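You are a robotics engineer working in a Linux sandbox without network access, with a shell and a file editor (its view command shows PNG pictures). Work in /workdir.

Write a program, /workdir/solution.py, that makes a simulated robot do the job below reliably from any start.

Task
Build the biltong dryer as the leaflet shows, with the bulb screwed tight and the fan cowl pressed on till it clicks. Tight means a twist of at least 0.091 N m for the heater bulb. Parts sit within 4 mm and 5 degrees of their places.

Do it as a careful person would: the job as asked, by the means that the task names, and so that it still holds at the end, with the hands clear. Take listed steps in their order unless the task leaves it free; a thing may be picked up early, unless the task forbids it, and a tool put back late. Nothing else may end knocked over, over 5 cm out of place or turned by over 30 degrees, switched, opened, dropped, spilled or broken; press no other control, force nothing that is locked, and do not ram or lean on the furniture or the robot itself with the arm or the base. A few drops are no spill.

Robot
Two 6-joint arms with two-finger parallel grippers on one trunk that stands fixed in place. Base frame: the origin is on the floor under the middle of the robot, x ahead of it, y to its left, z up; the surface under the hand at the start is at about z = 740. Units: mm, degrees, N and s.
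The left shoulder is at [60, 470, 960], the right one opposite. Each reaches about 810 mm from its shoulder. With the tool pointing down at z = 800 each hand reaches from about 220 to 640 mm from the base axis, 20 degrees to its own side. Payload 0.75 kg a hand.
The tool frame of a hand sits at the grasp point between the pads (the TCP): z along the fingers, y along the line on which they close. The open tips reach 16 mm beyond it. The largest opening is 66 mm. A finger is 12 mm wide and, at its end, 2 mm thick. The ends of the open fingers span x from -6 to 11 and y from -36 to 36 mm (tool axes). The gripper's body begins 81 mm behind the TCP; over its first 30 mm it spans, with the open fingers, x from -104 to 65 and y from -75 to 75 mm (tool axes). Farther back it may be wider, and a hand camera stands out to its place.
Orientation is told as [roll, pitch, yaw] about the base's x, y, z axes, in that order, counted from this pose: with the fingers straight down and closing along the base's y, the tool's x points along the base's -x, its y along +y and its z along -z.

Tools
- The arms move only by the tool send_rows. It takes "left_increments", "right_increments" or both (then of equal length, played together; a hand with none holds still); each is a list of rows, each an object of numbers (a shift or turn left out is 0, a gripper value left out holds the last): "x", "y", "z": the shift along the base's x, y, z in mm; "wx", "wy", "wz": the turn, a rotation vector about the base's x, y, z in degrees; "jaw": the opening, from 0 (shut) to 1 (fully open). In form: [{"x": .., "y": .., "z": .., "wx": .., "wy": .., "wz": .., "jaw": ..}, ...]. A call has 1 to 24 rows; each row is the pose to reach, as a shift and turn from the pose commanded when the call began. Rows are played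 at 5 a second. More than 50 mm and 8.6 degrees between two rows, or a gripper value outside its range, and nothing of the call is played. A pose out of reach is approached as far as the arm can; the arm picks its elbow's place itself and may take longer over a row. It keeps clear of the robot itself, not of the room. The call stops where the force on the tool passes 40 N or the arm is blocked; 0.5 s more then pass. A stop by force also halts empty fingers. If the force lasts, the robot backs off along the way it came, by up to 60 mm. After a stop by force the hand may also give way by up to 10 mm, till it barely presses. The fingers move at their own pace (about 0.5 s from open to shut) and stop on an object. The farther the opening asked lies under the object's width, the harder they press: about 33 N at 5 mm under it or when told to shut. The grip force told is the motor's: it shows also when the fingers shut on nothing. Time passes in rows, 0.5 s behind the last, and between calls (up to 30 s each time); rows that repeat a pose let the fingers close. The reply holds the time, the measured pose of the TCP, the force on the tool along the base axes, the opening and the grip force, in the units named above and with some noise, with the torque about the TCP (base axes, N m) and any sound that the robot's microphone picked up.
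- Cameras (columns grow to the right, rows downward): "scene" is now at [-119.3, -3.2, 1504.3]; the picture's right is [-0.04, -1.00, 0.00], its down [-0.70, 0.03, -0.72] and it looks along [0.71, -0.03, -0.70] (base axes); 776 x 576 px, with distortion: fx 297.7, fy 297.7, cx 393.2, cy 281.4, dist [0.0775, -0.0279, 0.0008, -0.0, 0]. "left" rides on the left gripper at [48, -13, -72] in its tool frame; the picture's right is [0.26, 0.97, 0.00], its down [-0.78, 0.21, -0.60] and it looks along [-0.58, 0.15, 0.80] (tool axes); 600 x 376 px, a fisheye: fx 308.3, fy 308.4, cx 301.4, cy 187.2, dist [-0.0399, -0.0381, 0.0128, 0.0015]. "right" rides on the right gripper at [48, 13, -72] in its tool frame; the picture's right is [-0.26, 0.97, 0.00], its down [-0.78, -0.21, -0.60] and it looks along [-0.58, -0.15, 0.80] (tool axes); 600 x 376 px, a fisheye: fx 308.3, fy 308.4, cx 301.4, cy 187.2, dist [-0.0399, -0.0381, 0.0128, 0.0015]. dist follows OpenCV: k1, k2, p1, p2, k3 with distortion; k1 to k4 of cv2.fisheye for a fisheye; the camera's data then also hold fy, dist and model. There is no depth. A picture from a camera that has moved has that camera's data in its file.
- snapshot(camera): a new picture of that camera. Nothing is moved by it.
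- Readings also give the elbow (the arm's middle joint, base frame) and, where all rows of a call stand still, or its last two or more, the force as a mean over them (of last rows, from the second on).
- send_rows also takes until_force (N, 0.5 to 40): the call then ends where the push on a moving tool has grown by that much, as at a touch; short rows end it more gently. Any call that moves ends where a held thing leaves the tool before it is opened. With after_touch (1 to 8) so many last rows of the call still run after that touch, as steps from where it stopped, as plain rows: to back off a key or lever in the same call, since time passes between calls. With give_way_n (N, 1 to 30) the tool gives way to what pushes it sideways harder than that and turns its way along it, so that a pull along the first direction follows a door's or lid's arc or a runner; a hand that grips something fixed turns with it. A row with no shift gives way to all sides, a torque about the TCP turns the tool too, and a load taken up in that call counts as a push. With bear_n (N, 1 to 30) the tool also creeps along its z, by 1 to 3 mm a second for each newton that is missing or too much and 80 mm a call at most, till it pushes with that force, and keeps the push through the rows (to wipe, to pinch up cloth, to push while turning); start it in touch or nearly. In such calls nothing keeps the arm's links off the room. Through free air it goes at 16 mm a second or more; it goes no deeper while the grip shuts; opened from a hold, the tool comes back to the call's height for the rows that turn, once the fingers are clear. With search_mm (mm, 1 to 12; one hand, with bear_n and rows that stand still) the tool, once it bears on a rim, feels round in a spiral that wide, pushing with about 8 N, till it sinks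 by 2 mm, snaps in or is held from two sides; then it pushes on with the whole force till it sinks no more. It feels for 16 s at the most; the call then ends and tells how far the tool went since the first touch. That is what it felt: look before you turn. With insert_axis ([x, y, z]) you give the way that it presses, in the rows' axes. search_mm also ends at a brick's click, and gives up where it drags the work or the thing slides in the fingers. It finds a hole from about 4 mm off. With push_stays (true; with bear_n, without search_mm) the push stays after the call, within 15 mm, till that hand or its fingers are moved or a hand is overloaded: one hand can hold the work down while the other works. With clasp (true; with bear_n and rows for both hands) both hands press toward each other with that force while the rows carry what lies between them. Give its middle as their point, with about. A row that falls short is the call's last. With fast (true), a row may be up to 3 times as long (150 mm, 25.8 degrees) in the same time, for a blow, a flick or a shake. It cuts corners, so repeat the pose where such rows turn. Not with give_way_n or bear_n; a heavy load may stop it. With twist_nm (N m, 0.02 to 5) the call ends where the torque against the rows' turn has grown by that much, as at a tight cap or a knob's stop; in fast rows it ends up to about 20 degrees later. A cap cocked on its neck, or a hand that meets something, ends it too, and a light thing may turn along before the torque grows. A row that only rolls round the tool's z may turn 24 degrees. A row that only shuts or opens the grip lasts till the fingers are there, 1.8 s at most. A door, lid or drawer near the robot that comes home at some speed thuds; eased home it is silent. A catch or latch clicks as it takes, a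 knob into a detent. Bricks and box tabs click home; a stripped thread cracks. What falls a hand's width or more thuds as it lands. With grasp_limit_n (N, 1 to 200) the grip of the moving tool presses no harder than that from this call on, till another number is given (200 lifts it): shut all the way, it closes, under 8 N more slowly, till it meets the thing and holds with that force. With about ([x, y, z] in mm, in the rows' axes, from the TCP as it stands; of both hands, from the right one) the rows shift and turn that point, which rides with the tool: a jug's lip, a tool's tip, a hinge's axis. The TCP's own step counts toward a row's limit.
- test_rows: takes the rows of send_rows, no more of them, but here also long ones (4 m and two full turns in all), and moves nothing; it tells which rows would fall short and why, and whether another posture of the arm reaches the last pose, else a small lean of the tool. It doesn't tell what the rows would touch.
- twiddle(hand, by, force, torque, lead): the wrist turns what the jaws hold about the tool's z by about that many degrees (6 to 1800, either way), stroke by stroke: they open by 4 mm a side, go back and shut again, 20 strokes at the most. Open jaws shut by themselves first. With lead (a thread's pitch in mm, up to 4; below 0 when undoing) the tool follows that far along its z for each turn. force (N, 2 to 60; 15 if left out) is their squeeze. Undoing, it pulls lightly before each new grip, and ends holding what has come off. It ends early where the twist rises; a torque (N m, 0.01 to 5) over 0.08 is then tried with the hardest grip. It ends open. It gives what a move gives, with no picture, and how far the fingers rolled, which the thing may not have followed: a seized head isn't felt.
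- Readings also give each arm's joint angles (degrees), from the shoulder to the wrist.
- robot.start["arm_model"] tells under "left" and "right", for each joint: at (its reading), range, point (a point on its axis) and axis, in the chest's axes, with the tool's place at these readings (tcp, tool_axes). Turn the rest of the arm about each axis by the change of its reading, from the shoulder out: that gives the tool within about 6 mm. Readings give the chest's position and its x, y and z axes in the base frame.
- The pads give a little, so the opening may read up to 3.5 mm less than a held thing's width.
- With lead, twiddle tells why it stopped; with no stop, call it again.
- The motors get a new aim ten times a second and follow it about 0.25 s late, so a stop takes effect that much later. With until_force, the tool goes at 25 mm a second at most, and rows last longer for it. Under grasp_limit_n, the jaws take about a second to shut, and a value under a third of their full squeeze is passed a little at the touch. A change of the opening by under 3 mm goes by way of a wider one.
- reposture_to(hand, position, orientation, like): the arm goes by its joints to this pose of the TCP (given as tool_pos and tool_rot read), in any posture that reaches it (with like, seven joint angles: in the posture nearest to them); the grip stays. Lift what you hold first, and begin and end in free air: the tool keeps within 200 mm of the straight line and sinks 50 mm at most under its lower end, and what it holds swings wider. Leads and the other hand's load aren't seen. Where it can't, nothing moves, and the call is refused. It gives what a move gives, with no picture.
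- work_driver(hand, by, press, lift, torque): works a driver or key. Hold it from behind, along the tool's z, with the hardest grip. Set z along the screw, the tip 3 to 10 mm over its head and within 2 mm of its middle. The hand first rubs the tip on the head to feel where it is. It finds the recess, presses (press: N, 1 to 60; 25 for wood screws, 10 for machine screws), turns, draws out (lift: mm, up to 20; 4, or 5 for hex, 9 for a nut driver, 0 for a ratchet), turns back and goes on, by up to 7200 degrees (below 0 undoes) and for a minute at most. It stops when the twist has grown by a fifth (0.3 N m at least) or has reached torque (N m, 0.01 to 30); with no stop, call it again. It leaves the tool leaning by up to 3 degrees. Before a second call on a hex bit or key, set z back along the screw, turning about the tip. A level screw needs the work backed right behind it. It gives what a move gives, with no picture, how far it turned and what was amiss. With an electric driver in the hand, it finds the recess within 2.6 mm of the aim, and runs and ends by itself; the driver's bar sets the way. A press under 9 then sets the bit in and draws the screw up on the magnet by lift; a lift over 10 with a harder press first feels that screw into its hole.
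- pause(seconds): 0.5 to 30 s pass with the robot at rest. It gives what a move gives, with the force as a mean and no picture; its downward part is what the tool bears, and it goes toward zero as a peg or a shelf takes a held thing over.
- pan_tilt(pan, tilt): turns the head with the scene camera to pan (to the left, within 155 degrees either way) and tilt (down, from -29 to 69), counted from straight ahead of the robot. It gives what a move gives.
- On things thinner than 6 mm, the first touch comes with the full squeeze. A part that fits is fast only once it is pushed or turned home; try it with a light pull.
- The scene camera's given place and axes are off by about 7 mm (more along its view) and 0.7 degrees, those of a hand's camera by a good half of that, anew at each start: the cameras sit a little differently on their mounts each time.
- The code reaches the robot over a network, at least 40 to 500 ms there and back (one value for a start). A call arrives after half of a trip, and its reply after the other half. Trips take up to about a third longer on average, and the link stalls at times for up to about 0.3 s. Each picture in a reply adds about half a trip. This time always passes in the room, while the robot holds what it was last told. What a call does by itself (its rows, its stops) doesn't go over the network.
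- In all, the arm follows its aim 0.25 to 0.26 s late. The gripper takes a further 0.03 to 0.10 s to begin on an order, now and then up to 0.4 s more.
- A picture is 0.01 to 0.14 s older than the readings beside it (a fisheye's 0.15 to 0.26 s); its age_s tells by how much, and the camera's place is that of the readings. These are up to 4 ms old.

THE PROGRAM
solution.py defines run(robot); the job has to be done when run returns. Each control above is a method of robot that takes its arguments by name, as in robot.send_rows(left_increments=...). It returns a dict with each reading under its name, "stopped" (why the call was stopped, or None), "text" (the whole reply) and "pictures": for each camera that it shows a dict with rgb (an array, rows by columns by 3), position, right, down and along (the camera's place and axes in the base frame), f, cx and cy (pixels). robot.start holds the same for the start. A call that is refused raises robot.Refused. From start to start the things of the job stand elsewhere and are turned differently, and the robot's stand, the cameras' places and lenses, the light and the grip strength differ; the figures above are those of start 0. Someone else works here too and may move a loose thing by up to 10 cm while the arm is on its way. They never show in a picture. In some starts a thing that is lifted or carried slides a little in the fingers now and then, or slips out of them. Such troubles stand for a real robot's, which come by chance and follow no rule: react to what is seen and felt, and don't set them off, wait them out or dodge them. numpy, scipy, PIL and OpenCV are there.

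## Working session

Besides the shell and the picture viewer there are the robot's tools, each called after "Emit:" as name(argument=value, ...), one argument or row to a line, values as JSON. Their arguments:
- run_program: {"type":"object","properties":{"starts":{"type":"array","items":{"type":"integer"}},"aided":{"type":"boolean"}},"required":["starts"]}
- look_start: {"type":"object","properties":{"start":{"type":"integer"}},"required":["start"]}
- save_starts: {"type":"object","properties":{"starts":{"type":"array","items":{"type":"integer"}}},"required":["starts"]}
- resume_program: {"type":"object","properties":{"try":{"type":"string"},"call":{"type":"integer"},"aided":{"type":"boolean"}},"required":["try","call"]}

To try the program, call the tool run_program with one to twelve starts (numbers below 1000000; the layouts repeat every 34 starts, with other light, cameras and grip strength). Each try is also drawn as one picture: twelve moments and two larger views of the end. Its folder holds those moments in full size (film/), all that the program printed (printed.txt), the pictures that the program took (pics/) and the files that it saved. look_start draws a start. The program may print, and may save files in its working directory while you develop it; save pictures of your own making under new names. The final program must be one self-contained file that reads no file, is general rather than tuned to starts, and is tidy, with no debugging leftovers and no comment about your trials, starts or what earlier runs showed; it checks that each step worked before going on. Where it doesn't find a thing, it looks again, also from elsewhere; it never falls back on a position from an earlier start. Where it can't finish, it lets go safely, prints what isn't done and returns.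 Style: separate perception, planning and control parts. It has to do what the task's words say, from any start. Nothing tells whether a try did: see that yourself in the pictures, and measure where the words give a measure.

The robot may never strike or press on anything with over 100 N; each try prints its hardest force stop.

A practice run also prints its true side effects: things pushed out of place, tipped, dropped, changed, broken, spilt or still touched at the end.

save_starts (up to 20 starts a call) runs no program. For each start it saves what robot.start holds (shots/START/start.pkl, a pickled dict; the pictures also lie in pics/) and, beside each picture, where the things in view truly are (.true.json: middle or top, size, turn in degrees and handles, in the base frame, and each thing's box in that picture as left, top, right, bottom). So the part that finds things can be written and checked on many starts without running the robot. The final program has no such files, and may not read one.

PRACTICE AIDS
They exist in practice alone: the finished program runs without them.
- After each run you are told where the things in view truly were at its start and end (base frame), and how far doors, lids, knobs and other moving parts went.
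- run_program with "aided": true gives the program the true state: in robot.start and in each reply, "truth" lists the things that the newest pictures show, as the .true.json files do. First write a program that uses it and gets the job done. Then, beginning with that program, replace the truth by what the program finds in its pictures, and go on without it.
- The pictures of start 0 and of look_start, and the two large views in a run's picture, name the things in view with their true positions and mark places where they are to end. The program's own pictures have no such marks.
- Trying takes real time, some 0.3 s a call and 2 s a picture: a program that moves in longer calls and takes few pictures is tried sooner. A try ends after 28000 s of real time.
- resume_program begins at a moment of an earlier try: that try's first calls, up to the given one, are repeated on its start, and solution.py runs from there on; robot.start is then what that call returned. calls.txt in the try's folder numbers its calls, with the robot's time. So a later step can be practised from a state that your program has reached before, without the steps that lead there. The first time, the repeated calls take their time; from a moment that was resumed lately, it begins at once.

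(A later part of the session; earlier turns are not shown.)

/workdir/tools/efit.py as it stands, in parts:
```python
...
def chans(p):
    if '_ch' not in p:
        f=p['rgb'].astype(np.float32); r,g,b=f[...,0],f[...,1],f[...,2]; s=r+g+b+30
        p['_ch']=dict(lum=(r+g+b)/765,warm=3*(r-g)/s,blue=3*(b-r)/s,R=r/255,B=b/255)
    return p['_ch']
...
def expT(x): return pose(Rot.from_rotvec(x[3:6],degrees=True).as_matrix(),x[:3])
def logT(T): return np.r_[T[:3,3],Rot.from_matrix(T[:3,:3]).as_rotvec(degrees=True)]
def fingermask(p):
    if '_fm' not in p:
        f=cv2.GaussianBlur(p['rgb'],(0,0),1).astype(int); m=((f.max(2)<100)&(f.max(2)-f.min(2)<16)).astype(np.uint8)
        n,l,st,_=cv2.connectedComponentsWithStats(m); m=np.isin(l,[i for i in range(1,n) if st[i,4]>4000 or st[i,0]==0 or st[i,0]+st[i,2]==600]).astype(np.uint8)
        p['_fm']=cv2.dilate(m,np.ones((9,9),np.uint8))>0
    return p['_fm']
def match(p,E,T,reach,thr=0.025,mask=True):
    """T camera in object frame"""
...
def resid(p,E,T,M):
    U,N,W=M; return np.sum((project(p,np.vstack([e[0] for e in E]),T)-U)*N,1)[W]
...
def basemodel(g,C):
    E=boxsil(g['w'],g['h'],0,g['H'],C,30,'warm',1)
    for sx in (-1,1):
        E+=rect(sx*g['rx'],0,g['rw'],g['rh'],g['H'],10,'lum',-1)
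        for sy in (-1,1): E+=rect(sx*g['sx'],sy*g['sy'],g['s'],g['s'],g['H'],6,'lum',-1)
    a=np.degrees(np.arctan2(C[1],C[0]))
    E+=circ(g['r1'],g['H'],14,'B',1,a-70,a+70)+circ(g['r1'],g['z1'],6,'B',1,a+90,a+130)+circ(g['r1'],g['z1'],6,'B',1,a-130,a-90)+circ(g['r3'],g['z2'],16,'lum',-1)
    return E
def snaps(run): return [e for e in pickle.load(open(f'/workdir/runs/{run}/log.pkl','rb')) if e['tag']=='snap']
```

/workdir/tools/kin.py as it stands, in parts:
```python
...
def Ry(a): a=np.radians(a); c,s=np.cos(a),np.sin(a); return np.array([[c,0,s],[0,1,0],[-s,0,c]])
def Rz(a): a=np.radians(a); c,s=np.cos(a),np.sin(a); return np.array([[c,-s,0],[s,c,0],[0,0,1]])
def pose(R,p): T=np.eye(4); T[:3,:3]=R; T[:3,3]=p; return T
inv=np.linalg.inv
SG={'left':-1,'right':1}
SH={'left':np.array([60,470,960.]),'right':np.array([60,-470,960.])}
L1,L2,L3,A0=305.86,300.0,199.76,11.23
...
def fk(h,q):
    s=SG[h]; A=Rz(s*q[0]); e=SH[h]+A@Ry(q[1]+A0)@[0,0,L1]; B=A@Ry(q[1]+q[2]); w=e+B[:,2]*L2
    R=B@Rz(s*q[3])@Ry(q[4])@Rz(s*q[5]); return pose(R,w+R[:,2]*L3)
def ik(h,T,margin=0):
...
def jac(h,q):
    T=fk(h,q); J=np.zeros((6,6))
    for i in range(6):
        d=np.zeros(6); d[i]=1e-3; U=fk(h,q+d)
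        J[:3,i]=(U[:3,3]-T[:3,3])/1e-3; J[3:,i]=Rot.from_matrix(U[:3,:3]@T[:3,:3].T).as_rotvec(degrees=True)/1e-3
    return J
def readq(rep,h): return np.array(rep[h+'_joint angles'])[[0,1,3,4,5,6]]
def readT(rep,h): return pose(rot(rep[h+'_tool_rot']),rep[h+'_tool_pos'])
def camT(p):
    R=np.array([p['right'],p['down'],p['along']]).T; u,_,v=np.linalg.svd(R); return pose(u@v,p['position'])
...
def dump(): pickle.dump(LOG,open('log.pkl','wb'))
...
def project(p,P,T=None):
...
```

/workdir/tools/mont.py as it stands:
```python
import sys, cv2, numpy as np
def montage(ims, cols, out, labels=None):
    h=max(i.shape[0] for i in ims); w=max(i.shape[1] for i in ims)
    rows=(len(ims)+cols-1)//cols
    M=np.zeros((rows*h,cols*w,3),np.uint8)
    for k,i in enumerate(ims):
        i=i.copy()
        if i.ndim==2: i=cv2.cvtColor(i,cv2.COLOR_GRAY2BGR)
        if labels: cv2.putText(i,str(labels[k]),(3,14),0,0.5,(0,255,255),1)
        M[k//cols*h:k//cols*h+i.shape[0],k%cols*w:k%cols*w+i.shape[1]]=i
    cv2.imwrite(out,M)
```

Emit:
run_program(
  starts=[6,7,14,19],
  aided=true,
)

```text
start 6: the program ran to its end; ended at 332 s after 162 calls; force stops 0; side effects: none; picture: runs/007_start6/film.png
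truly, at the start (base frame, mm): dryer base middle [433.0, 130.0, 765.0], turned -89.0 degrees; corner post middle [564.0, -95.0, 845.0], turned -78.0 degrees; corner post middle [577.0, -154.0, 845.0], turned -78.0 degrees; corner post middle [590.0, -213.0, 845.0], turned -78.0 degrees; corner post middle [602.0, -271.0, 845.0], turned -78.0 degrees; notched pane middle [528.0, 417.0, 837.0], turned -83.0 degrees; mesh panel middle [448.0, 407.0, 837.0], turned -83.0 degrees; notched pane middle [567.0, 422.0, 837.0], turned -83.0 degrees; mesh panel middle [488.0, 412.0, 837.0], turned -83.0 degrees; hanging rod middle [306.0, -278.0, 745.0], turned 69.0 degrees; hanging rod middle [256.0, -73.0, 763.0], turned 125.0 degrees; hanging rod middle [596.0, 137.0, 745.0], turned -157.0 degrees; bulb shield middle [507.0, -434.0, 773.0], turned 170.0 degrees; drip dish middle [252.0, -85.0, 749.0], turned -12.0 degrees; drip dish middle [292.0, -195.0, 749.0], turned 0.0 degrees; dryer lid middle [321.0, 422.0, 754.0], turned -87.0 degrees
truly, at the end (base frame, mm): dryer base middle [428.0, 132.0, 765.0], turned -88.0 degrees; corner post middle [564.0, -95.0, 845.0], turned -78.0 degrees; corner post middle [577.0, -154.0, 845.0], turned -78.0 degrees; corner post middle [590.0, -213.0, 845.0], turned -78.0 degrees; corner post middle [602.0, -271.0, 845.0], turned -78.0 degrees; notched pane middle [528.0, 417.0, 837.0], turned -83.0 degrees; mesh panel middle [448.0, 407.0, 837.0], turned -83.0 degrees; notched pane middle [567.0, 422.0, 837.0], turned -83.0 degrees; mesh panel middle [488.0, 412.0, 837.0], turned -83.0 degrees; hanging rod middle [306.0, -278.0, 745.0], turned 69.0 degrees; hanging rod middle [256.0, -73.0, 763.0], turned 125.0 degrees; hanging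 rod middle [596.0, 137.0, 745.0], turned -157.0 degrees; bulb shield middle [507.0, -434.0, 773.0], turned 170.0 degrees; drip dish middle [252.0, -85.0, 749.0], turned -12.0 degrees; drip dish middle [292.0, -195.0, 749.0], turned 0.0 degrees; dryer lid middle [321.0, 422.0, 754.0], turned -87.0 degrees
492.3384130001068

start 7: the program ran to its end; ended at 294 s after 165 calls; force stops 0; side effects: none; picture: runs/007_start7/film.png
truly, at the start (base frame, mm): dryer base middle [470.0, 150.0, 765.0], turned -90.0 degrees; corner post middle [618.0, -44.0, 845.0], turned -79.0 degrees; corner post middle [629.0, -103.0, 845.0], turned -79.0 degrees; corner post middle [640.0, -162.0, 845.0], turned -79.0 degrees; corner post middle [652.0, -221.0, 845.0], turned -79.0 degrees; notched pane middle [562.0, 480.0, 837.0], turned -89.0 degrees; mesh panel middle [482.0, 479.0, 837.0], turned -89.0 degrees; notched pane middle [602.0, 480.0, 837.0], turned -89.0 degrees; mesh panel middle [522.0, 479.0, 837.0], turned -89.0 degrees; hanging rod middle [649.0, 76.0, 745.0], turned -32.0 degrees; hanging rod middle [381.0, -79.0, 752.0], turned 155.0 degrees; hanging rod middle [364.0, -345.0, 745.0], turned -148.0 degrees; bulb shield middle [556.0, -353.0, 773.0], turned -28.0 degrees; drip dish middle [319.0, 24.0, 749.0], turned -63.0 degrees; drip dish middle [319.0, -209.0, 749.0], turned -47.0 degrees; dryer lid middle [350.0, 428.0, 754.0], turned -88.0 degrees
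truly, at the end (base frame, mm): dryer base middle [468.0, 150.0, 765.0], turned -90.0 degrees; corner post middle [618.0, -44.0, 845.0], turned -79.0 degrees; corner post middle [629.0, -103.0, 845.0], turned -79.0 degrees; corner post middle [640.0, -162.0, 845.0], turned -79.0 degrees; corner post middle [652.0, -221.0, 845.0], turned -79.0 degrees; notched pane middle [562.0, 480.0, 837.0], turned -89.0 degrees; mesh panel middle [482.0, 479.0, 837.0], turned -89.0 degrees; notched pane middle [602.0, 480.0, 837.0], turned -89.0 degrees; mesh panel middle [522.0, 479.0, 837.0], turned -89.0 degrees; hanging rod middle [649.0, 76.0, 745.0], turned -32.0 degrees; hanging rod middle [381.0, -79.0, 752.0], turned 155.0 degrees; hanging rod middle [364.0, -345.0, 745.0], turned -148.0 degrees; bulb shield middle [556.0, -353.0, 773.0], turned -28.0 degrees; drip dish middle [319.0, 24.0, 749.0], turned -63.0 degrees; drip dish middle [319.0, -209.0, 749.0], turned -47.0 degrees; dryer lid middle [350.0, 428.0, 754.0], turned -88.0 degrees
459.2324426174164

start 14: the program ran to its end; ended at 243 s after 159 calls; force stops 0; side effects: none; picture: runs/007_start14/film.png
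truly, at the start (base frame, mm): dryer base middle [429.0, -22.0, 765.0], turned -96.0 degrees; corner post middle [535.0, -200.0, 845.0], turned -90.0 degrees; corner post middle [535.0, -260.0, 845.0], turned -90.0 degrees; corner post middle [535.0, -320.0, 845.0], turned -90.0 degrees; corner post middle [535.0, -380.0, 845.0], turned -90.0 degrees; notched pane middle [640.0, 277.0, 837.0], turned -67.0 degrees; mesh panel middle [566.0, 246.0, 837.0], turned -67.0 degrees; notched pane middle [677.0, 292.0, 837.0], turned -67.0 degrees; mesh panel middle [603.0, 261.0, 837.0], turned -67.0 degrees; hanging rod middle [609.0, -92.0, 745.0], turned 172.0 degrees; hanging rod middle [295.0, -290.0, 745.0], turned 129.0 degrees; hanging rod middle [247.0, -460.0, 745.0], turned 84.0 degrees; bulb shield middle [626.0, -210.0, 773.0], turned 96.0 degrees; drip dish middle [259.0, -125.0, 749.0], turned 13.0 degrees; drip dish middle [436.0, -454.0, 749.0], turned 174.0 degrees; dryer lid middle [340.0, 330.0, 754.0], turned -68.0 degrees
truly, at the end (base frame, mm): dryer base middle [382.0, -32.0, 765.0], turned -107.0 degrees; corner post middle [535.0, -200.0, 845.0], turned -90.0 degrees; corner post middle [535.0, -260.0, 845.0], turned -90.0 degrees; corner post middle [535.0, -320.0, 845.0], turned -90.0 degrees; corner post middle [535.0, -380.0, 845.0], turned -90.0 degrees; notched pane middle [640.0, 277.0, 837.0], turned -67.0 degrees; mesh panel middle [566.0, 246.0, 837.0], turned -67.0 degrees; notched pane middle [677.0, 292.0, 837.0], turned -67.0 degrees; mesh panel middle [603.0, 261.0, 837.0], turned -67.0 degrees; hanging rod middle [295.0, -290.0, 745.0], turned 129.0 degrees; hanging rod middle [247.0, -460.0, 745.0], turned 84.0 degrees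; bulb shield middle [626.0, -210.0, 773.0], turned 96.0 degrees; drip dish middle [249.0, -127.0, 749.0], turned 13.0 degrees; drip dish middle [436.0, -454.0, 749.0], turned 174.0 degrees; dryer lid middle [340.0, 330.0, 754.0], turned -68.0 degrees; heater bulb middle [301.0, -530.0, 767.0], turned 63.0 degrees
395.9126675128937

start 19: the program ran to its end; ended at 258 s after 161 calls; force stops 0; side effects: none; picture: runs/007_start19/film.png
truly, at the start (base frame, mm): dryer base middle [506.0, 179.0, 765.0], turned 93.0 degrees; corner post middle [573.0, -12.0, 845.0], turned -96.0 degrees; corner post middle [567.0, -72.0, 845.0], turned -96.0 degrees; corner post middle [560.0, -132.0, 845.0], turned -96.0 degrees; corner post middle [553.0, -191.0, 845.0], turned -96.0 degrees; notched pane middle [563.0, 413.0, 837.0], turned -113.0 degrees; mesh panel middle [489.0, 444.0, 837.0], turned -113.0 degrees; notched pane middle [599.0, 397.0, 837.0], turned -113.0 degrees; mesh panel middle [526.0, 428.0, 837.0], turned -113.0 degrees; hanging rod middle [238.0, -296.0, 745.0], turned 84.0 degrees; hanging rod middle [322.0, -79.0, 745.0], turned -96.0 degrees; hanging rod middle [294.0, 212.0, 745.0], turned 139.0 degrees; bulb shield middle [371.0, -254.0, 773.0], turned -37.0 degrees; drip dish middle [265.0, -138.0, 749.0], turned 177.0 degrees; drip dish middle [352.0, -365.0, 749.0], turned 38.0 degrees; dryer lid middle [341.0, 446.0, 754.0], turned -92.0 degrees
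truly, at the end (base frame, mm): dryer base middle [506.0, 179.0, 765.0], turned 93.0 degrees; corner post middle [573.0, -12.0, 845.0], turned -96.0 degrees; corner post middle [567.0, -72.0, 845.0], turned -96.0 degrees; corner post middle [560.0, -132.0, 845.0], turned -96.0 degrees; corner post middle [553.0, -191.0, 845.0], turned -96.0 degrees; notched pane middle [563.0, 413.0, 837.0], turned -113.0 degrees; mesh panel middle [489.0, 444.0, 837.0], turned -113.0 degrees; notched pane middle [599.0, 397.0, 837.0], turned -113.0 degrees; mesh panel middle [526.0, 428.0, 837.0], turned -113.0 degrees; hanging rod middle [238.0, -296.0, 745.0], turned 84.0 degrees; hanging rod middle [322.0, -79.0, 745.0], turned -96.0 degrees; hanging rod middle [294.0, 212.0, 745.0], turned 139.0 degrees; bulb shield middle [371.0, -254.0, 773.0], turned -37.0 degrees; drip dish middle [265.0, -138.0, 749.0], turned 177.0 degrees; drip dish middle [352.0, -365.0, 749.0], turned 38.0 degrees; dryer lid middle [341.0, 446.0, 754.0], turned -92.0 degrees
419.5024645328522
```

```bash
cd /workdir; grep -v "^snap" runs/007_start14/log.txt | tail -21 | sed 's/dq \[[^]]*\]//; s/gap.*//; s/.size.*yaw/yaw/; s/.tilt.*//' | cut -c1-150
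cat >> tools/efit.py <<'E'
def gradmaps(p,ch,sig):
    key=('g',ch,sig)
    if key not in p:
        c=cv2.GaussianBlur(chans(p)[ch],(0,0),1.0); gx=cv2.Sobel(c,cv2.CV_32F,1,0)/8; gy=cv2.Sobel(c,cv2.CV_32F,0,1)/8
        m=np.hypot(gx,gy)+1e-9; w=m*m/(m*m+0.03**2)*~fingermask(p)
        p[key]=np.stack([cv2.GaussianBlur((w*np.clip((gx*np.cos(a)+gy*np.sin(a))/m,0,1)**8).astype(np.float32),(0,0),sig)*sig for a in np.arange(12)*np.pi/6])
    return p[key]
def coarse(p,E,T,sd,rng=np.random.default_rng(0)):
    P=np.vstack([e[0] for e in E]); I=np.vstack([e[2]*e[4] for e in E]); D=np.vstack([e[1] for e in E]); names=sorted({e[3] for e in E}); ci=np.concatenate([[names.index(e[3])]*len(e[0]) for e in E])
    u=project(p,P,T); k=(abs(u-[300,188])<[330,220]).all(1); P,I,D,ci,u=P[k],I[k],D[k],ci[k],u[k]
    d=project(p,P+.1*D,T)-u; n=np.c_[-d[:,1],d[:,0]]; n*=np.sign(np.sum(n*(project(p,P+.1*I,T)-u),1))[:,None]
    b=np.round(np.arctan2(n[:,1],n[:,0])/(np.pi/6)).astype(int)%12
    J=np.stack([(project(p,P,T@expT(e*.1))-u)/.1 for e in np.eye(6)]).astype(np.float32)
    X=rng.normal(size=(6000,6))*sd
    for sig,keep,sh in ((6,60,.35),(4,40,.2),(2.5,20,.1),(2.5,1,0)):
        G=np.stack([gradmaps(p,c,sig) for c in names]); U=np.round(u+np.tensordot(X,J,1)).astype(int)
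        sc=G[ci,b,np.clip(U[...,1],0,375),np.clip(U[...,0],0,599)].sum(1); X=X[np.argsort(-sc)[:keep]]
        if sh: X=np.vstack([X,np.repeat(X,2000//keep,0)+rng.normal(size=(2000//keep*keep,6))*sd*sh])
    return T@expT(X[0])
def refine(p,model,T,reaches=(6,4,2,2)):
    for reach in reaches:
        E=model(T[:3,3]); M=match(p,E,T,reach)
        r=least_squares(lambda x:np.r_[resid(p,E,T@expT(x),M),x*.05],np.zeros(6),loss='cauchy',f_scale=reach/4,max_nfev=15); T=T@expT(r.x)
    return T,M,r
GB=dict(w=231.2,h=161.2,H=29.5,rx=54,rw=48.4,rh=78.4,sx=90,sy=55,s=20.7,r1=22.3,z1=38,r3=7.3,z2=46.3)
E
cat > /tmp/a.py <<'E'
import sys; sys.path.insert(0,'/workdir/tools')
from efit import *
out={}
for s in (6,7,14,19):
    S=snaps(f'007_start{s}'); b=[t for e in S for t in e['truth'] if t['name']=='dryer base'][0]; B=pose(Rz(b['yaw']),b['centre'][:2]+[740]); R=[]; ims=[]
    for e in S[:56]:
        p=e['pic']; T=inv(B)@camT(p); T=coarse(p,basemodel(GB,T[:3,3]),T,np.array([8,8,8,3,3,3.])); T,M,r=refine(p,lambda C:basemodel(GB,C),T)
        R.append(dict(name=e['name'],h=e['h'],rep=e['rep'],cam=camT(p),true=B@T,n=int((abs(r.fun)<.5).sum()),H=r.jac.T@r.jac))
        for k in [k for k in p if isinstance(k,tuple) or k[0]=='_']: del p[k]
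    out[s]=R; print(s,[r['n'] for r in R])
pickle.dump(out,open('/workdir/view/calib.pkl','wb'))
E
time python3 /tmp/a.py
cat > /tmp/b.py <<'E'
import sys; sys.path.insert(0,'/workdir/tools')
from efit import *
np.set_printoptions(precision=1)
D=pickle.load(open('/workdir/view/calib.pkl','rb'))
for r in D[7]:
    T=readT(r['rep'],r['h']); X=inv(T)@r['cam']; E=inv(T)@r['true']@inv(X)
    print('%10s'%r['name'],readq(r['rep'],r['h']).round(),logT(E),r['n'])
E
python3 /tmp/b.py
```

```text
play right t1.3 224.9 [400.39 -56.73 826.  ] err [-4.59 -6.27 -5.7 ]  F [-11.7, -13.6, 2.5] 
play right t1.3 226.4 [400.39 -56.73 811.  ] err [-2.09 -3.37 -2.7 ]  F [-1.0, -2.1, 4.9] 
play right t0.9 227.3 [400.39 -56.73 806.  ] err [-2.49 -3.67 -4.7 ]  F [-7.0, -8.4, 4.6] 
play right t0.9 228.2 [400.39 -56.73 801.  ] err [-1.69 -2.77 -3.6 ]  F [-4.3, -3.5, 4.8] 
play right t0.9 229.1 [400.39 -56.73 796.  ] err [-1.99 -3.27 -3.7 ]  F [-7.9, -9.1, 3.8] 
play right t0.9 230.1 [400.39 -56.73 791.  ] err [-1.39 -2.27 -3.3 ]  F [-2.8, -4.2, 4.7] 
play right t1.0 230.9 [400.39 -56.73 786.  ] err [-0.99 -2.07 -2.  ]  F [-3.3, -3.8, 8.1] 
play right t1.2 231.8 [400.39 -56.73 781.  ] err [-0.59 -1.77  2.9 ]  F [0.1, -1.0, 16.1] 
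play right t1.2 232.7 [400.39 -56.73 776.  ] err [-0.49 -1.67  7.8 ]  F [-0.2, 0.1, 21.6] 
play right t1.4 233.6 [400.39 -56.73 771.  ] err [-0.59 -1.77 12.7 ]  F [-1.1, 0.0, 26.1] 
play right t1.9 235.2 [386.39 -56.73 771.  ] err [13.01 -2.07 13.1 ]  F [13.2, 7.1, 18.2] 
[{'name': 'dryer base', 'centre': [429.0, -22.0, 765.0], yaw': -96.0, 
play right t2.6 237.0 [372.39 -56.73 771.  ] err [20.81 -2.27 13.5 ]  F [19.5, 11.8, 14.8] 
[{'name': 'dryer base', 'centre': [429.0, -22.0, 765.0], yaw': -96.0, 
play right t2.0 238.6 [358.39 -56.73 771.  ] err [23.71 -1.77 13.4 ]  F [24.3, 15.1, 14.5] 
[{'name': 'dryer base', 'centre': [420.0, -23.0, 765.0], yaw': -98.0, 
play right t2.5 240.2 [344.39 -56.73 771.  ] err [23.21 -1.47 13.3 ]  F [21.8, 13.9, 14.1] 
[{'name': 'dryer base', 'centre': [407.0, -25.0, 765.0], yaw': -101.0, 
play right t1.7 241.8 [330.39 -56.73 771.  ] err [25.71 -1.67 13.4 ]  F [24.4, 14.6, 13.2] 
[{'name': 'dryer base', 'centre': [398.0, -27.0, 765.0], yaw': -104.0, 
play right t1.9 243.4 [330.39 -56.73 871.  ] err [ -2.79  -5.87 -26.5 ]  F [0.8, 0.0, -7.7] 
6 [249, 262, 263, 247, 232, 238, 293, 262, 253, 281, 253, 286, 254, 262, 218, 256, 253, 275, 206, 261, 249, 254, 257, 247, 236, 253, 242, 243, 262, 253, 204, 216, 224, 203, 218, 206, 196, 196, 237, 210, 211, 216, 250, 227, 212, 216, 216, 240, 208, 205, 238, 208, 230, 207, 242, 214]
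7 [258, 258, 303, 286, 236, 246, 293, 283, 275, 291, 293, 284, 230, 272, 290, 271, 219, 276, 247, 266, 261, 227, 253, 262, 241, 249, 247, 244, 276, 259, 230, 210, 266, 204, 223, 207, 203, 208, 251, 248, 205, 238, 261, 251, 253, 245, 225, 236, 207, 243, 244, 242, 242, 239, 251, 248]
14 [251, 227, 180, 224, 193, 211, 239, 231, 220, 212, 201, 248, 187, 235, 227, 220, 244, 240, 251, 189, 212, 220, 214, 177, 272, 215, 208, 255, 222, 194, 204, 200, 242, 206, 190, 193, 191, 199, 199, 202, 190, 205, 188, 197, 229, 207, 183, 197, 190, 199, 194, 203, 171, 202, 227, 203]
19 [173, 219, 234, 222, 215, 238, 192, 193, 229, 181, 190, 179, 200, 190, 200, 197, 202, 178, 199, 187, 199, 218, 223, 192, 214, 196, 194, 218, 206, 201, 199, 202, 208, 196, 171, 199, 189, 213, 213, 196, 183, 204, 229, 196, 193, 189, 190, 205, 180, 192, 228, 208, 207, 192, 201, 190]
      rand [46. 37. 63. -4. 80. 78.] [ 5.8 -4.6  0.5  0.1 -5.3  1.7] 258
      rand [ 29.  31.  76.   6.  75. -82.] [ 1.   3.2  1.9 -1.9  4.7  2.1] 258
      rand [26. 36. 63. 29. 77. 97.] [ 2.4  4.3  9.8  1.3 -5.   1.9] 303
      rand [ 50.  42.  57. -27.  93. -68.] [-1.9  8.3 -9.5 -3.5  4.4  0.5] 286
      rand [ 41.  47.  36.  11. 102.  71.] [ 5.  -4.   6.3 -1.1 -5.5 -0.2] 236
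      rand [ 38.  12. 107.   4.  48. -12.] [-0.4 -3.   1.  -3.7 -0.3  4.1] 246
      rand [ 44.  41.  49. -18. 104. -54.] [-2.7  4.3 -6.1 -4.4  3.4 -0.4] 293
      rand [ 46.  35.  60. -21.  94. -76.] [-1.9  8.2 -7.4 -2.8  4.9  0.5] 283
      rand [44. 35. 55.  4. 92. 97.] [ 6.9 -3.5  3.8  1.4 -5.2  0.7] 275
      rand [ 42.  28.  67.  -2.  97. -15.] [-2.9  0.7 -0.2 -5.7  0.1  0.2] 291
      rand [ 30.  42.  41.  24. 106.  75.] [ 2.3 -1.7  9.4 -0.7 -5.2 -0.6] 293
      rand [ 47.  44.  39. -20. 108. -65.] [-3.7  5.1 -6.6 -3.6  4.1 -0.7] 284
      rand [38. 46. 46. 14. 96. 64.] [ 3.2 -2.9  6.6 -1.8 -5.3  0.3] 230
      rand [45. 31. 73.  3. 82. 46.] [ 1.5 -3.2  1.9 -2.8 -4.6  1.6] 272
      rand [ 34.  21.  81.  -2.  83. -36.] [-1.   2.7 -0.1 -5.   1.9  1.5] 290
      rand [42. 33. 55.  4. 97. 50.] [ 1.9 -4.5  3.5 -2.8 -4.7  0.3] 271
      rand [ 38.  31.  77.  -6.  75. -87.] [ 0.   7.2 -1.8 -1.4  4.8  2.2] 219
      rand [ 44.  10. 103.  -3.  58.  14.] [-1.2 -2.9 -0.1 -3.8 -2.2  3.5] 276
      rand [ 47.  50.  37. -19. 106. -59.] [-3.4  3.9 -6.4 -4.1  3.7 -0.6] 247
      rand [40. 31. 69.  5. 88. 48.] [ 1.3 -3.1  2.7 -2.9 -4.7  1. ] 266
      rand [ 35.  23.  81.   0.  78. -31.] [-1.5  2.1  0.2 -5.   1.6  1.8] 261
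      rand [35. 34. 68. 11. 81. 79.] [ 4.7 -1.1  4.6 -0.1 -5.4  1.6] 227
      rand [  25.   35.   66.    8.   82. -104.] [1.8 3.6 2.6 0.1 5.2 1.5] 253
      rand [41. 31. 70.  7. 84. 68.] [ 3.3 -3.2  3.4 -1.3 -5.2  1.3] 262
      rand [41. 45. 50.  7. 93. 45.] [ 2.  -2.9  3.8 -3.  -4.5  0.6] 241
      rand [26. 33. 72. 29. 76. 90.] [ 1.7  3.9  9.3  0.7 -5.1  2. ] 249
      rand [ 54.  29.  81. -10.  68.  64.] [ 3.5 -6.7 -1.6 -0.8 -4.8  2.8] 247
      rand [  44.   25.   85.  -23.   66. -101.] [ 1.3 11.6 -6.7 -0.6  4.9  2.9] 244
      rand [55. 31. 60. -2. 89. 78.] [ 4.8 -6.   1.8 -0.1 -5.4  0.9] 276
      rand [46. 38. 59.  2. 84. 97.] [ 7.3 -2.8  2.4  1.6 -5.1  1.4] 259
      base [38. 24. 88.  0. 70. -0.] [-1.  -0.5  0.1 -4.9 -1.2  2.5] 230
     pause [38. 24. 88.  0. 70. -0.] [-0.9 -0.5  0.3 -4.9 -1.2  2.5] 210
      j0+1 [42. 24. 88. -0. 70.  0.] [-1.8 -0.5  0.4 -4.8 -1.2  2.5] 266
 j0+1 back [38. 24. 88. -0. 70. -0.] [-1.  -0.3  0.3 -4.8 -1.2  2.5] 204
      j0-1 [34. 24. 88. -0. 70. -0.] [-0.5 -0.5 -0.1 -4.9 -1.2  2.5] 223
 j0-1 back [38. 24. 88. -0. 70.  0.] [-1.2 -0.3  0.  -4.8 -1.1  2.5] 207
      j1+1 [38. 26. 88. -0. 70. -0.] [-1.2 -0.4  0.1 -4.9 -1.2  2.5] 203
 j1+1 back [38. 24. 88.  0. 70. -0.] [-1.1 -0.3 -0.  -4.9 -1.1  2.5] 208
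      j1-1 [38. 21. 88.  0. 70. -0.] [-1.  -0.7  0.5 -4.8 -1.1  2.5] 251
 j1-1 back [38. 22. 88. -0. 70. -0.] [-1.1 -0.5  0.1 -4.8 -1.2  2.5] 248
      j2+1 [38. 22. 91. -0. 70.  0.] [-1.2 -0.3  0.3 -4.9 -1.2  2.5] 205
 j2+1 back [38. 22. 88.  0. 70.  0.] [-1.1 -0.5  0.4 -4.8 -1.2  2.5] 238
      j2-1 [38. 23. 84. -0. 70.  0.] [-1.  -1.3  0.3 -4.8 -1.2  2.5] 261
 j2-1 back [38. 23. 88.  0. 70.  0.] [-1.  -0.6  0.4 -4.8 -1.2  2.5] 251
      j3+1 [38. 23. 88.  8. 70.  0.] [ 0.1  0.3  2.7 -4.8 -1.   2.5] 253
 j3+1 back [38. 23. 88.  0. 70.  0.] [-1.1 -0.6  0.2 -4.8 -1.2  2.5] 245
      j3-1 [38. 23. 88. -8. 70.  0.] [-2.5 -1.1 -2.3 -4.8 -1.4  2.5] 225
 j3-1 back [38. 23. 88. -0. 71. -0.] [-1.2 -0.4 -0.  -4.8 -1.1  2.5] 236
      j4+1 [38. 23. 88.  0. 78. -0.] [-1.6  0.7  0.2 -5.2 -1.2  1.8] 207
 j4+1 back [38. 23. 88.  0. 71. -0.] [-1.2 -0.5  0.3 -4.8 -1.1  2.5] 243
      j4-1 [38. 23. 88. -0. 62.  0.] [-0.8 -2.3  0.3 -4.3 -1.2  3.2] 244
 j4-1 back [38. 23. 88. -0. 70.  0.] [-0.9 -0.5  0.4 -4.8 -1.2  2.6] 242
      j5+1 [38. 23. 88. -0. 70.  7.] [-0.5 -1.   0.2 -4.7 -1.9  2.5] 242
 j5+1 back [38. 23. 88.  0. 70.  0.] [-0.9 -0.7  0.6 -4.8 -1.2  2.5] 239
      j5-1 [38. 23. 88. -0. 70. -8.] [-1.2  0.1  0.2 -4.9 -0.5  2.5] 251
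 j5-1 back [38. 23. 88.  0. 70. -1.] [-1.1 -0.4  0.1 -4.8 -1.1  2.5] 248
real	1m58.579s
user	3m2.297s
sys	0m5.832s
```

```bash
cd /workdir; cat > /tmp/b.py <<'E'
import sys; sys.path.insert(0,'/workdir/tools')
from efit import *
np.set_printoptions(precision=2)
D=pickle.load(open('/workdir/view/calib.pkl','rb'))
def frames(h,q):
    s=SG[h]; A=Rz(s*q[0]); e=SH[h]+A@Ry(q[1]+A0)@[0,0,L1]; B=A@Ry(q[1]+q[2]); w=e+B[:,2]*L2; C=B@Rz(s*q[3]); R=C@Ry(q[4])@Rz(s*q[5])
    return [SH[h],SH[h],e,e,w,w],[s*A[:,2],A[:,1],A[:,1],s*B[:,2],C[:,1],s*R[:,2]],R
def grav(h,q):
    P,A,R=frames(h,q); ms=[(0.8,P[0]+(P[2]-P[0])*.68,2),(0.75,P[2]+(P[4]-P[2])*.6,3),(0.9,P[4]+R[:,2]*90,6)]
    return np.array([sum(np.dot(A[j],np.cross(c-P[j],[0,0,-9.81*m]))/1000 for m,c,k in ms if j<k) for j in range(6)])
for mode in ['off','off+shift','off+grav','off+grav+shift','off+grav+shift+scale']:
  print(mode)
  for s,R in D.items():
    h=R[0]['h']; X=np.mean([inv(readT(r['rep'],h))@r['cam'] for r in R],0); u,_,v=np.linalg.svd(X[:3,:3]); X[:3,:3]=u@v
    Q=[ik(h,r['cam']@inv(X)) for r in R]; Gr=[grav(h,q) for q in Q]
    def err(x):
        c=np.mean([r['true'][:3,3] for r in R],0)
        G=pose(np.eye(3),c)@expT(np.r_[x[12:15],0,0,x[15]])@pose(np.eye(3),-c)
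        return np.array([logT(inv(r['true'])@G@fk(h,q+x[:6]+x[16:22]*g+x[22:28]*q/100)@X@expT(x[6:12])) for r,q,g in zip(R,Q,Gr)])
    w=np.r_[[.01]*6,[.02]*3,[.1]*3,[.01 if 'shift' in mode else 2]*3,1,[.1 if 'grav' in mode else 1e3]*6,[.1 if 'scale' in mode else 1e3]*6]
    r=least_squares(lambda x:np.r_[(err(x)*[1,1,1,4,4,4]).ravel(),x*w],np.zeros(28),max_nfev=6); x=r.x
    print(s,'rms',err(x).std(0),'off',x[:6],'cam',x[6:12],'G',x[12:16],'grav',x[17:21],'scale',x[22:] if 'scale' in mode else '')
E
OMP_NUM_THREADS=1 python3 /tmp/b.py
```

```text
off
6 rms [0.49 0.51 0.28 0.09 0.1  0.06] off [ 0.11  0.3  -0.04 -0.88  0.05  1.22] cam [ 1.3  -1.03  0.45 -0.1  -0.05 -0.11] G [ 0.44 -0.42 -0.04 -0.33] grav [-0.  0. -0. -0.] scale 
7 rms [0.41 0.43 0.36 0.08 0.08 0.08] off [ 2.48  0.46 -0.06 -5.17 -1.41  0.47] cam [ 2.63 -0.97 -3.5  -0.09  0.05 -0.08] G [-0.4   0.29 -0.21  1.18] grav [ 0.  0.  0. -0.] scale 
14 rms [0.37 0.63 0.35 0.12 0.09 0.05] off [-0.01  0.17  0.18  0.69 -0.86 -0.78] cam [ 0.27 -0.11 -7.17 -0.13  0.11  0.06] G [-0.37 -0.43 -0.3  -0.67] grav [-0.  0. -0. -0.] scale 
19 rms [0.94 0.88 0.58 0.16 0.18 0.1 ] off [-0.75  0.47  0.    0.69  0.23  0.48] cam [-0.25  1.1  -6.28  0.07  0.09  0.07] G [ 0.95 -0.66  0.06 -0.71] grav [-0.  0. -0.  0.] scale 
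off+shift
6 rms [0.46 0.49 0.28 0.09 0.1  0.05] off [ 0.46  0.05  0.17 -0.88  0.1   1.25] cam [ 1.25 -0.89  0.25 -0.1  -0.05 -0.11] G [ 3.05  0.78 -1.26 -0.  ] grav [ 0.  0. -0. -0.] scale 
7 rms [0.42 0.42 0.37 0.08 0.08 0.08] off [ 1.26  0.54 -0.24 -5.17 -1.32  0.41] cam [ 2.66 -0.71 -4.05 -0.09  0.05 -0.08] G [-6.91 -6.48 -1.01  0.01] grav [ 0.  0. -0. -0.] scale 
14 rms [0.36 0.55 0.41 0.12 0.08 0.05] off [-0.76  0.18 -0.08  0.69 -0.62 -0.88] cam [ 0.25  0.72 -8.27 -0.12  0.1   0.05] G [-5.45  3.13 -2.91 -0.01] grav [ 0.  0. -0. -0.] scale 
19 rms [0.91 0.87 0.53 0.16 0.19 0.1 ] off [-0.05  0.03  0.42  0.69  0.27  0.48] cam [-0.23  1.24 -6.54  0.06  0.09  0.07] G [ 5.68  2.75 -1.88 -0.  ] grav [ 0.  0. -0. -0.] scale 
off+grav
6 rms [0.5  0.5  0.26 0.09 0.1  0.06] off [ 0.11  0.42 -0.62 -0.88  0.01  1.21] cam [ 1.3  -0.93  0.27 -0.1  -0.05 -0.11] G [ 0.42 -0.4  -0.03 -0.32] grav [-0.01  0.16 -0.09 -0.13] scale 
7 rms [0.41 0.42 0.35 0.08 0.08 0.08] off [ 2.48  0.2  -0.36 -5.18 -1.4   0.47] cam [ 2.61 -1.12 -3.3  -0.07  0.05 -0.08] G [-0.27  0.18 -0.28  1.18] grav [0.03 0.09 0.06 0.01] scale 
14 rms [0.37 0.62 0.35 0.12 0.09 0.06] off [-0.01  0.28 -0.25  0.71 -0.9  -0.79] cam [ 0.28  0.07 -7.41 -0.14  0.1   0.05] G [-0.4  -0.47 -0.32 -0.67] grav [-0.01  0.11 -0.29 -0.12] scale 
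19 rms [0.93 0.85 0.51 0.14 0.19 0.11] off [-0.75  0.91 -1.43  0.69  0.16  0.46] cam [-0.28  1.55 -6.91  0.02  0.07  0.06] G [ 0.77 -0.53  0.06 -0.69] grav [-0.04  0.38 -0.78 -0.05] scale 
off+grav+shift
6 rms [0.47 0.48 0.27 0.09 0.09 0.04] off [ 0.47 -0.31 -0.39 -0.88  0.14  1.25] cam [ 1.23 -0.85  0.12 -0.07 -0.05 -0.11] G [ 3.61  0.4  -2.33 -0.  ] grav [ 0.02  0.18  0.05 -0.06] scale 
7 rms [0.42 0.4  0.35 0.07 0.08 0.07] off [ 1.27  0.01 -0.33 -5.17 -1.21  0.41] cam [ 2.65 -0.63 -4.2  -0.07  0.05 -0.08] G [-6.28 -6.9  -2.53  0.01] grav [ 0.04  0.05 -0.03  0.09] scale 
14 rms [0.36 0.54 0.41 0.12 0.08 0.05] off [-0.77  0.15 -0.01  0.74 -0.59 -0.89] cam [ 0.26  1.12 -8.83 -0.12  0.08  0.03] G [-5.46  3.05 -3.73 -0.01] grav [ 0.01 -0.03 -0.56 -0.12] scale 
19 rms [0.91 0.82 0.49 0.15 0.19 0.1 ] off [-0.07  0.01 -1.28  0.68  0.28  0.46] cam [-0.24  1.63 -7.14  0.05  0.07  0.06] G [ 5.71  2.51 -2.78 -0.  ] grav [-0.    0.46 -0.6  -0.07] scale 
off+grav+shift+scale
6 rms [0.47 0.47 0.24 0.09 0.09 0.04] off [ 0.49 -0.89  1.11 -0.88  0.44  1.26] cam [ 1.25 -0.57 -0.46 -0.07 -0.05 -0.11] G [ 4.08 -0.01 -3.63 -0.  ] grav [ 0.12 -0.08 -0.2  -0.1 ] scale [-0.03 -1.2  -0.51 -0.31 -0.35 -0.02]
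7 rms [0.42 0.38 0.28 0.07 0.08 0.07] off [ 1.29 -0.11  1.67 -5.17 -0.58  0.42] cam [ 2.67 -0.16 -5.21 -0.08  0.05 -0.09] G [-5.35 -7.49 -4.38  0.01] grav [ 0.05 -0.21  1.54 -0.37] scale [-0.04 -0.9  -0.95  2.06 -0.85 -0.07]
14 rms [0.35 0.51 0.31 0.1  0.09 0.05] off [-0.95  0.07  0.43  0.73  1.21 -0.89] cam [ 0.28  1.32 -9.04 -0.14  0.09  0.04] G [-4.32  4.46 -7.19 -0.01] grav [-0.06  0.09 -1.35 -1.92] scale [ 0.35  0.24 -0.78 -1.03 -2.02  0.04]
19 rms [0.91 0.77 0.35 0.14 0.18 0.11] off [0.06 0.26 2.33 0.68 1.76 0.5 ] cam [-0.22  2.71 -9.42  0.04  0.07  0.05] G [ 7.64  1.75 -6.89 -0.  ] grav [-0.06  0.01 -1.17 -1.31] scale [-0.24 -1.01 -1.92 -0.72 -1.94 -0.06]
```

```bash
cd /workdir
cat > /tmp/c.py <<'E'
import sys; sys.path.insert(0,'/workdir/tools')
from efit import *
import efit
exec(open('/tmp/b.py').read().split("for mode")[0].split("D=pickle")[1].split("\n",1)[1])
D=pickle.load(open('/workdir/view/calib.pkl','rb'))
def chans(p):
    if '_ch' not in p:
        f=p['rgb'].astype(np.float32); r,g,b=f[...,0],f[...,1],f[...,2]
        p['_ch']=dict(lum=(r+g+b)/765,warm=(r-.5*g-.5*b)/200,B=b/255)
    return p['_ch']
efit.chans=chans
G0=dict(w=230,h=160,H=30,rx=54,rw=48.4,rh=78.4,sx=90,sy=55,s=21,r1=22.3,z1=38,r3=7.3,z2=46.3)
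free=['w','h','H','rx','rw','rh','sy','s','r1','z1','r3','z2']
for s,R in D.items():
    S=snaps(f'007_start{s}')[:34]; R=R[:34]; h=R[0]['h']
    X=np.mean([inv(readT(r['rep'],h))@r['cam'] for r in R],0); u,_,v=np.linalg.svd(X[:3,:3]); X[:3,:3]=u@v
    Q=[ik(h,r['cam']@inv(X)) for r in R]; Gr=[grav(h,q) for q in Q]
    b=[t for e in S for t in e['truth'] if t['name']=='dryer base'][0]; B=pose(Rz(b['yaw']),b['centre'][:2]+[740])
    Cs=[(inv(B)@r['true'])[:3,3] for r in R]; Ms=[match(e['pic'],basemodel(GB,C),inv(B)@r['true'],2) for e,r,C in zip(S,R,Cs)]
    con=[]
    for e,(U,N,W) in zip(S,Ms):
        l=[cv2.remap(chans(e['pic'])['lum'],*(U+N*k).T.astype(np.float32)[:,None],cv2.INTER_LINEAR)[0] for k in (2,-2)]; con.append(((l[0]-l[1])/(l[0]+l[1]+1e-6))[W])
    PP=[np.vstack([e[0] for e in basemodel(G0,C)]) for C in Cs]
    dP=[np.stack([np.vstack([e[0] for e in basemodel({**G0,k:G0[k]+1},C)])-P for k in free]) for C,P in zip(Cs,PP)]
    def res(x):
        out=[]
        for e,q,g,P,d,(U,N,W),c in zip(S,Q,Gr,PP,dP,Ms,con):
            p=dict(e['pic']); p['f']+=x[22]; p['fy']+=x[22]; p['cx']+=x[23]; p['cy']+=x[24]; p['dist']=p['dist']+[x[25]/100,0,0,0]
            T=inv(B@expT(np.r_[x[12:15],0,0,x[15]]))@fk(h,q+x[:6]+x[16:22]*g)@X@expT(x[6:12])
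            out.append(np.sum((project(p,P+np.tensordot(x[27:],d,1),T)-U)*N,1)[W]-c*x[26])
        return out
    for mode in ('none','intr','intr+grav'):
        w=np.r_[[100]+[.01]*5,[.02]*3,[.1]*3,[.01]*4,[.1 if 'grav' in mode else 1e4]*6,[.1 if 'intr' in mode else 1e4]*4,.1,[.1]*len(free)]
        x=np.zeros(len(w))
        for it in range(5):
            f=lambda x:np.concatenate(res(x)); r0=f(x); J=np.stack([(f(x+1e-3*e)-r0)/1e-3 for e in np.eye(len(x))],1); ww=1/(1+(r0/(.4 if it>1 else 50))**2)
            x=x-np.linalg.solve(J.T@(J*ww[:,None])+np.diag(w**2),J.T@(ww*r0)+w**2*x)
        rs=res(x); sh=np.array([np.linalg.lstsq(M[1][M[2]],np.clip(r,-1,1),rcond=None)[0] for r,M in zip(rs,Ms)])
        print(s,mode,'med %.3f'%np.median(abs(np.concatenate(rs))),'shift',sh.std(0),'off',x[1:6],'cam',x[6:12],'tool',(X@expT(x[6:12]))[:3,3],'dz %.2f'%x[14],'grav',x[17:21],'intr',x[22:27])
    print('   ',{k:round(float(G0[k]+v),2) for k,v in zip(free,x[27:])},X[:3,3])
E
time OMP_NUM_THREADS=1 python3 /tmp/c.py
```

```text
6 none med 0.176 shift [0.13 0.13] off [-0.12  0.09 -1.06  0.19  1.54] cam [ 0.86 -0.93  0.25 -0.05 -0.01 -0.06] tool [ 49.25 -12.37 -71.41] dz 3.73 grav [-0.  0. -0.  0.] intr [ 0.    0.    0.   -0.    0.38]
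6 intr med 0.173 shift [0.13 0.13] off [-0.13  0.09 -1.07  0.19  1.61] cam [ 0.96 -0.95 -0.19 -0.1   0.08  0.01] tool [ 49.54 -12.35 -71.75] dz 3.79 grav [-0.  0. -0.  0.] intr [ 0.71  0.73  0.25 -0.2   0.36]
6 intr+grav med 0.173 shift [0.13 0.13] off [-0.01 -0.07 -1.06  0.17  1.61] cam [ 0.96 -1.18  0.09 -0.08  0.07  0.  ] tool [ 49.56 -12.35 -71.39] dz 3.19 grav [-0.01  0.04  0.04  0.03] intr [ 0.71  0.69  0.11 -0.24  0.36]
    {'w': 230.14, 'h': 160.2, 'H': 28.4, 'rx': 53.95, 'rw': 48.65, 'rh': 78.85, 'sy': 55.0, 's': 21.02, 'r1': 22.43, 'z1': 37.43, 'r3': 7.48, 'z2': 45.05} [ 48.45 -13.05 -72.16]
7 none med 0.183 shift [0.13 0.13] off [ 0.48 -0.18 -4.91 -1.27  0.5 ] cam [ 2.32 -1.01 -4.06 -0.13  0.05 -0.03] tool [ 52.07 -11.07 -74.71] dz 1.44 grav [-0. -0. -0.  0.] intr [ 0.    0.    0.   -0.    0.47]
7 intr med 0.179 shift [0.12 0.13] off [ 0.47 -0.18 -4.91 -1.27  0.61] cam [ 2.46 -0.95 -4.22 -0.36  0.19  0.06] tool [ 52.15 -10.95 -74.88] dz 1.35 grav [ 0. -0. -0.  0.] intr [ 0.35  1.09  1.3  -0.16  0.45]
7 intr+grav med 0.179 shift [0.12 0.13] off [ 0.42 -0.03 -4.91 -1.25  0.6 ] cam [ 2.47 -0.95 -4.07 -0.38  0.2   0.06] tool [ 52.07 -10.91 -74.76] dz 1.35 grav [ 0.01 -0.05  0.03  0.1 ] intr [ 0.34  1.15  1.51 -0.11  0.45]
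    {'w': 230.15, 'h': 160.0, 'H': 28.91, 'rx': 53.97, 'rw': 48.76, 'rh': 78.73, 'sy': 54.93, 's': 21.19, 'r1': 22.36, 'z1': 38.25, 'r3': 7.53, 'z2': 45.75} [ 48.35 -12.48 -72.06]
14 none med 0.170 shift [0.16 0.16] off [-0.12  0.25  0.5  -0.73 -0.61] cam [ 0.1  -0.33 -7.3  -0.18  0.13  0.08] tool [ 53.48  13.81 -78.51] dz 2.79 grav [-0. -0. -0. -0.] intr [ 0.    0.    0.   -0.    0.49]
14 intr med 0.170 shift [0.16 0.16] off [-0.13  0.24  0.51 -0.73 -0.67] cam [ 0.17 -0.41 -7.32 -0.14  0.2   0.14] tool [ 53.54  13.9  -78.48] dz 2.96 grav [-0. -0. -0. -0.] intr [ 0.21  0.53 -0.32 -0.34  0.49]
14 intr+grav med 0.170 shift [0.16 0.16] off [-0.15  0.36  0.51 -0.7  -0.68] cam [ 0.21 -0.06 -7.84 -0.16  0.2   0.14] tool [ 53.56  13.94 -79.1 ] dz 3.63 grav [ 0.   -0.03 -0.1  -0.09] intr [ 0.3   0.6  -0.14 -0.28  0.49]
    {'w': 230.31, 'h': 160.2, 'H': 29.18, 'rx': 53.96, 'rw': 48.86, 'rh': 78.91, 'sy': 55.0, 's': 21.15, 'r1': 22.2, 'z1': 38.62, 'r3': 7.6, 'z2': 45.9} [ 49.04  12.53 -72.85]
19 none med 0.196 shift [0.18 0.14] off [-0.22  0.66  0.85  0.31  0.62] cam [-0.56  0.07 -5.89  0.01  0.11  0.14] tool [ 51.76 -14.4  -76.91] dz 1.30 grav [ 0. -0. -0.  0.] intr [-0.    0.   -0.   -0.    0.67]
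19 intr med 0.190 shift [0.18 0.14] off [-0.23  0.66  0.85  0.32  0.68] cam [-0.49 -0.19 -5.41  0.18  0.21  0.2 ] tool [ 51.7  -14.32 -76.37] dz 1.44 grav [ 0. -0. -0.  0.] intr [-0.11  0.74 -1.2  -0.56  0.67]
19 intr+grav med 0.189 shift [0.18 0.14] off [-0.25  0.86  0.85  0.35  0.68] cam [-0.48  0.1  -5.74  0.16  0.22  0.2 ] tool [ 51.67 -14.29 -76.8 ] dz 1.91 grav [ 0.   -0.07 -0.08  0.01] intr [-0.07  0.81 -0.99 -0.48  0.68]
    {'w': 230.67, 'h': 160.33, 'H': 28.68, 'rx': 53.99, 'rw': 48.81, 'rh': 78.83, 'sy': 54.97, 's': 20.97, 'r1': 22.37, 'z1': 37.89, 'r3': 7.58, 'z2': 45.24} [ 48.56 -12.97 -72.14]
real	0m13.722s
user	0m13.306s
sys	0m0.421s
```

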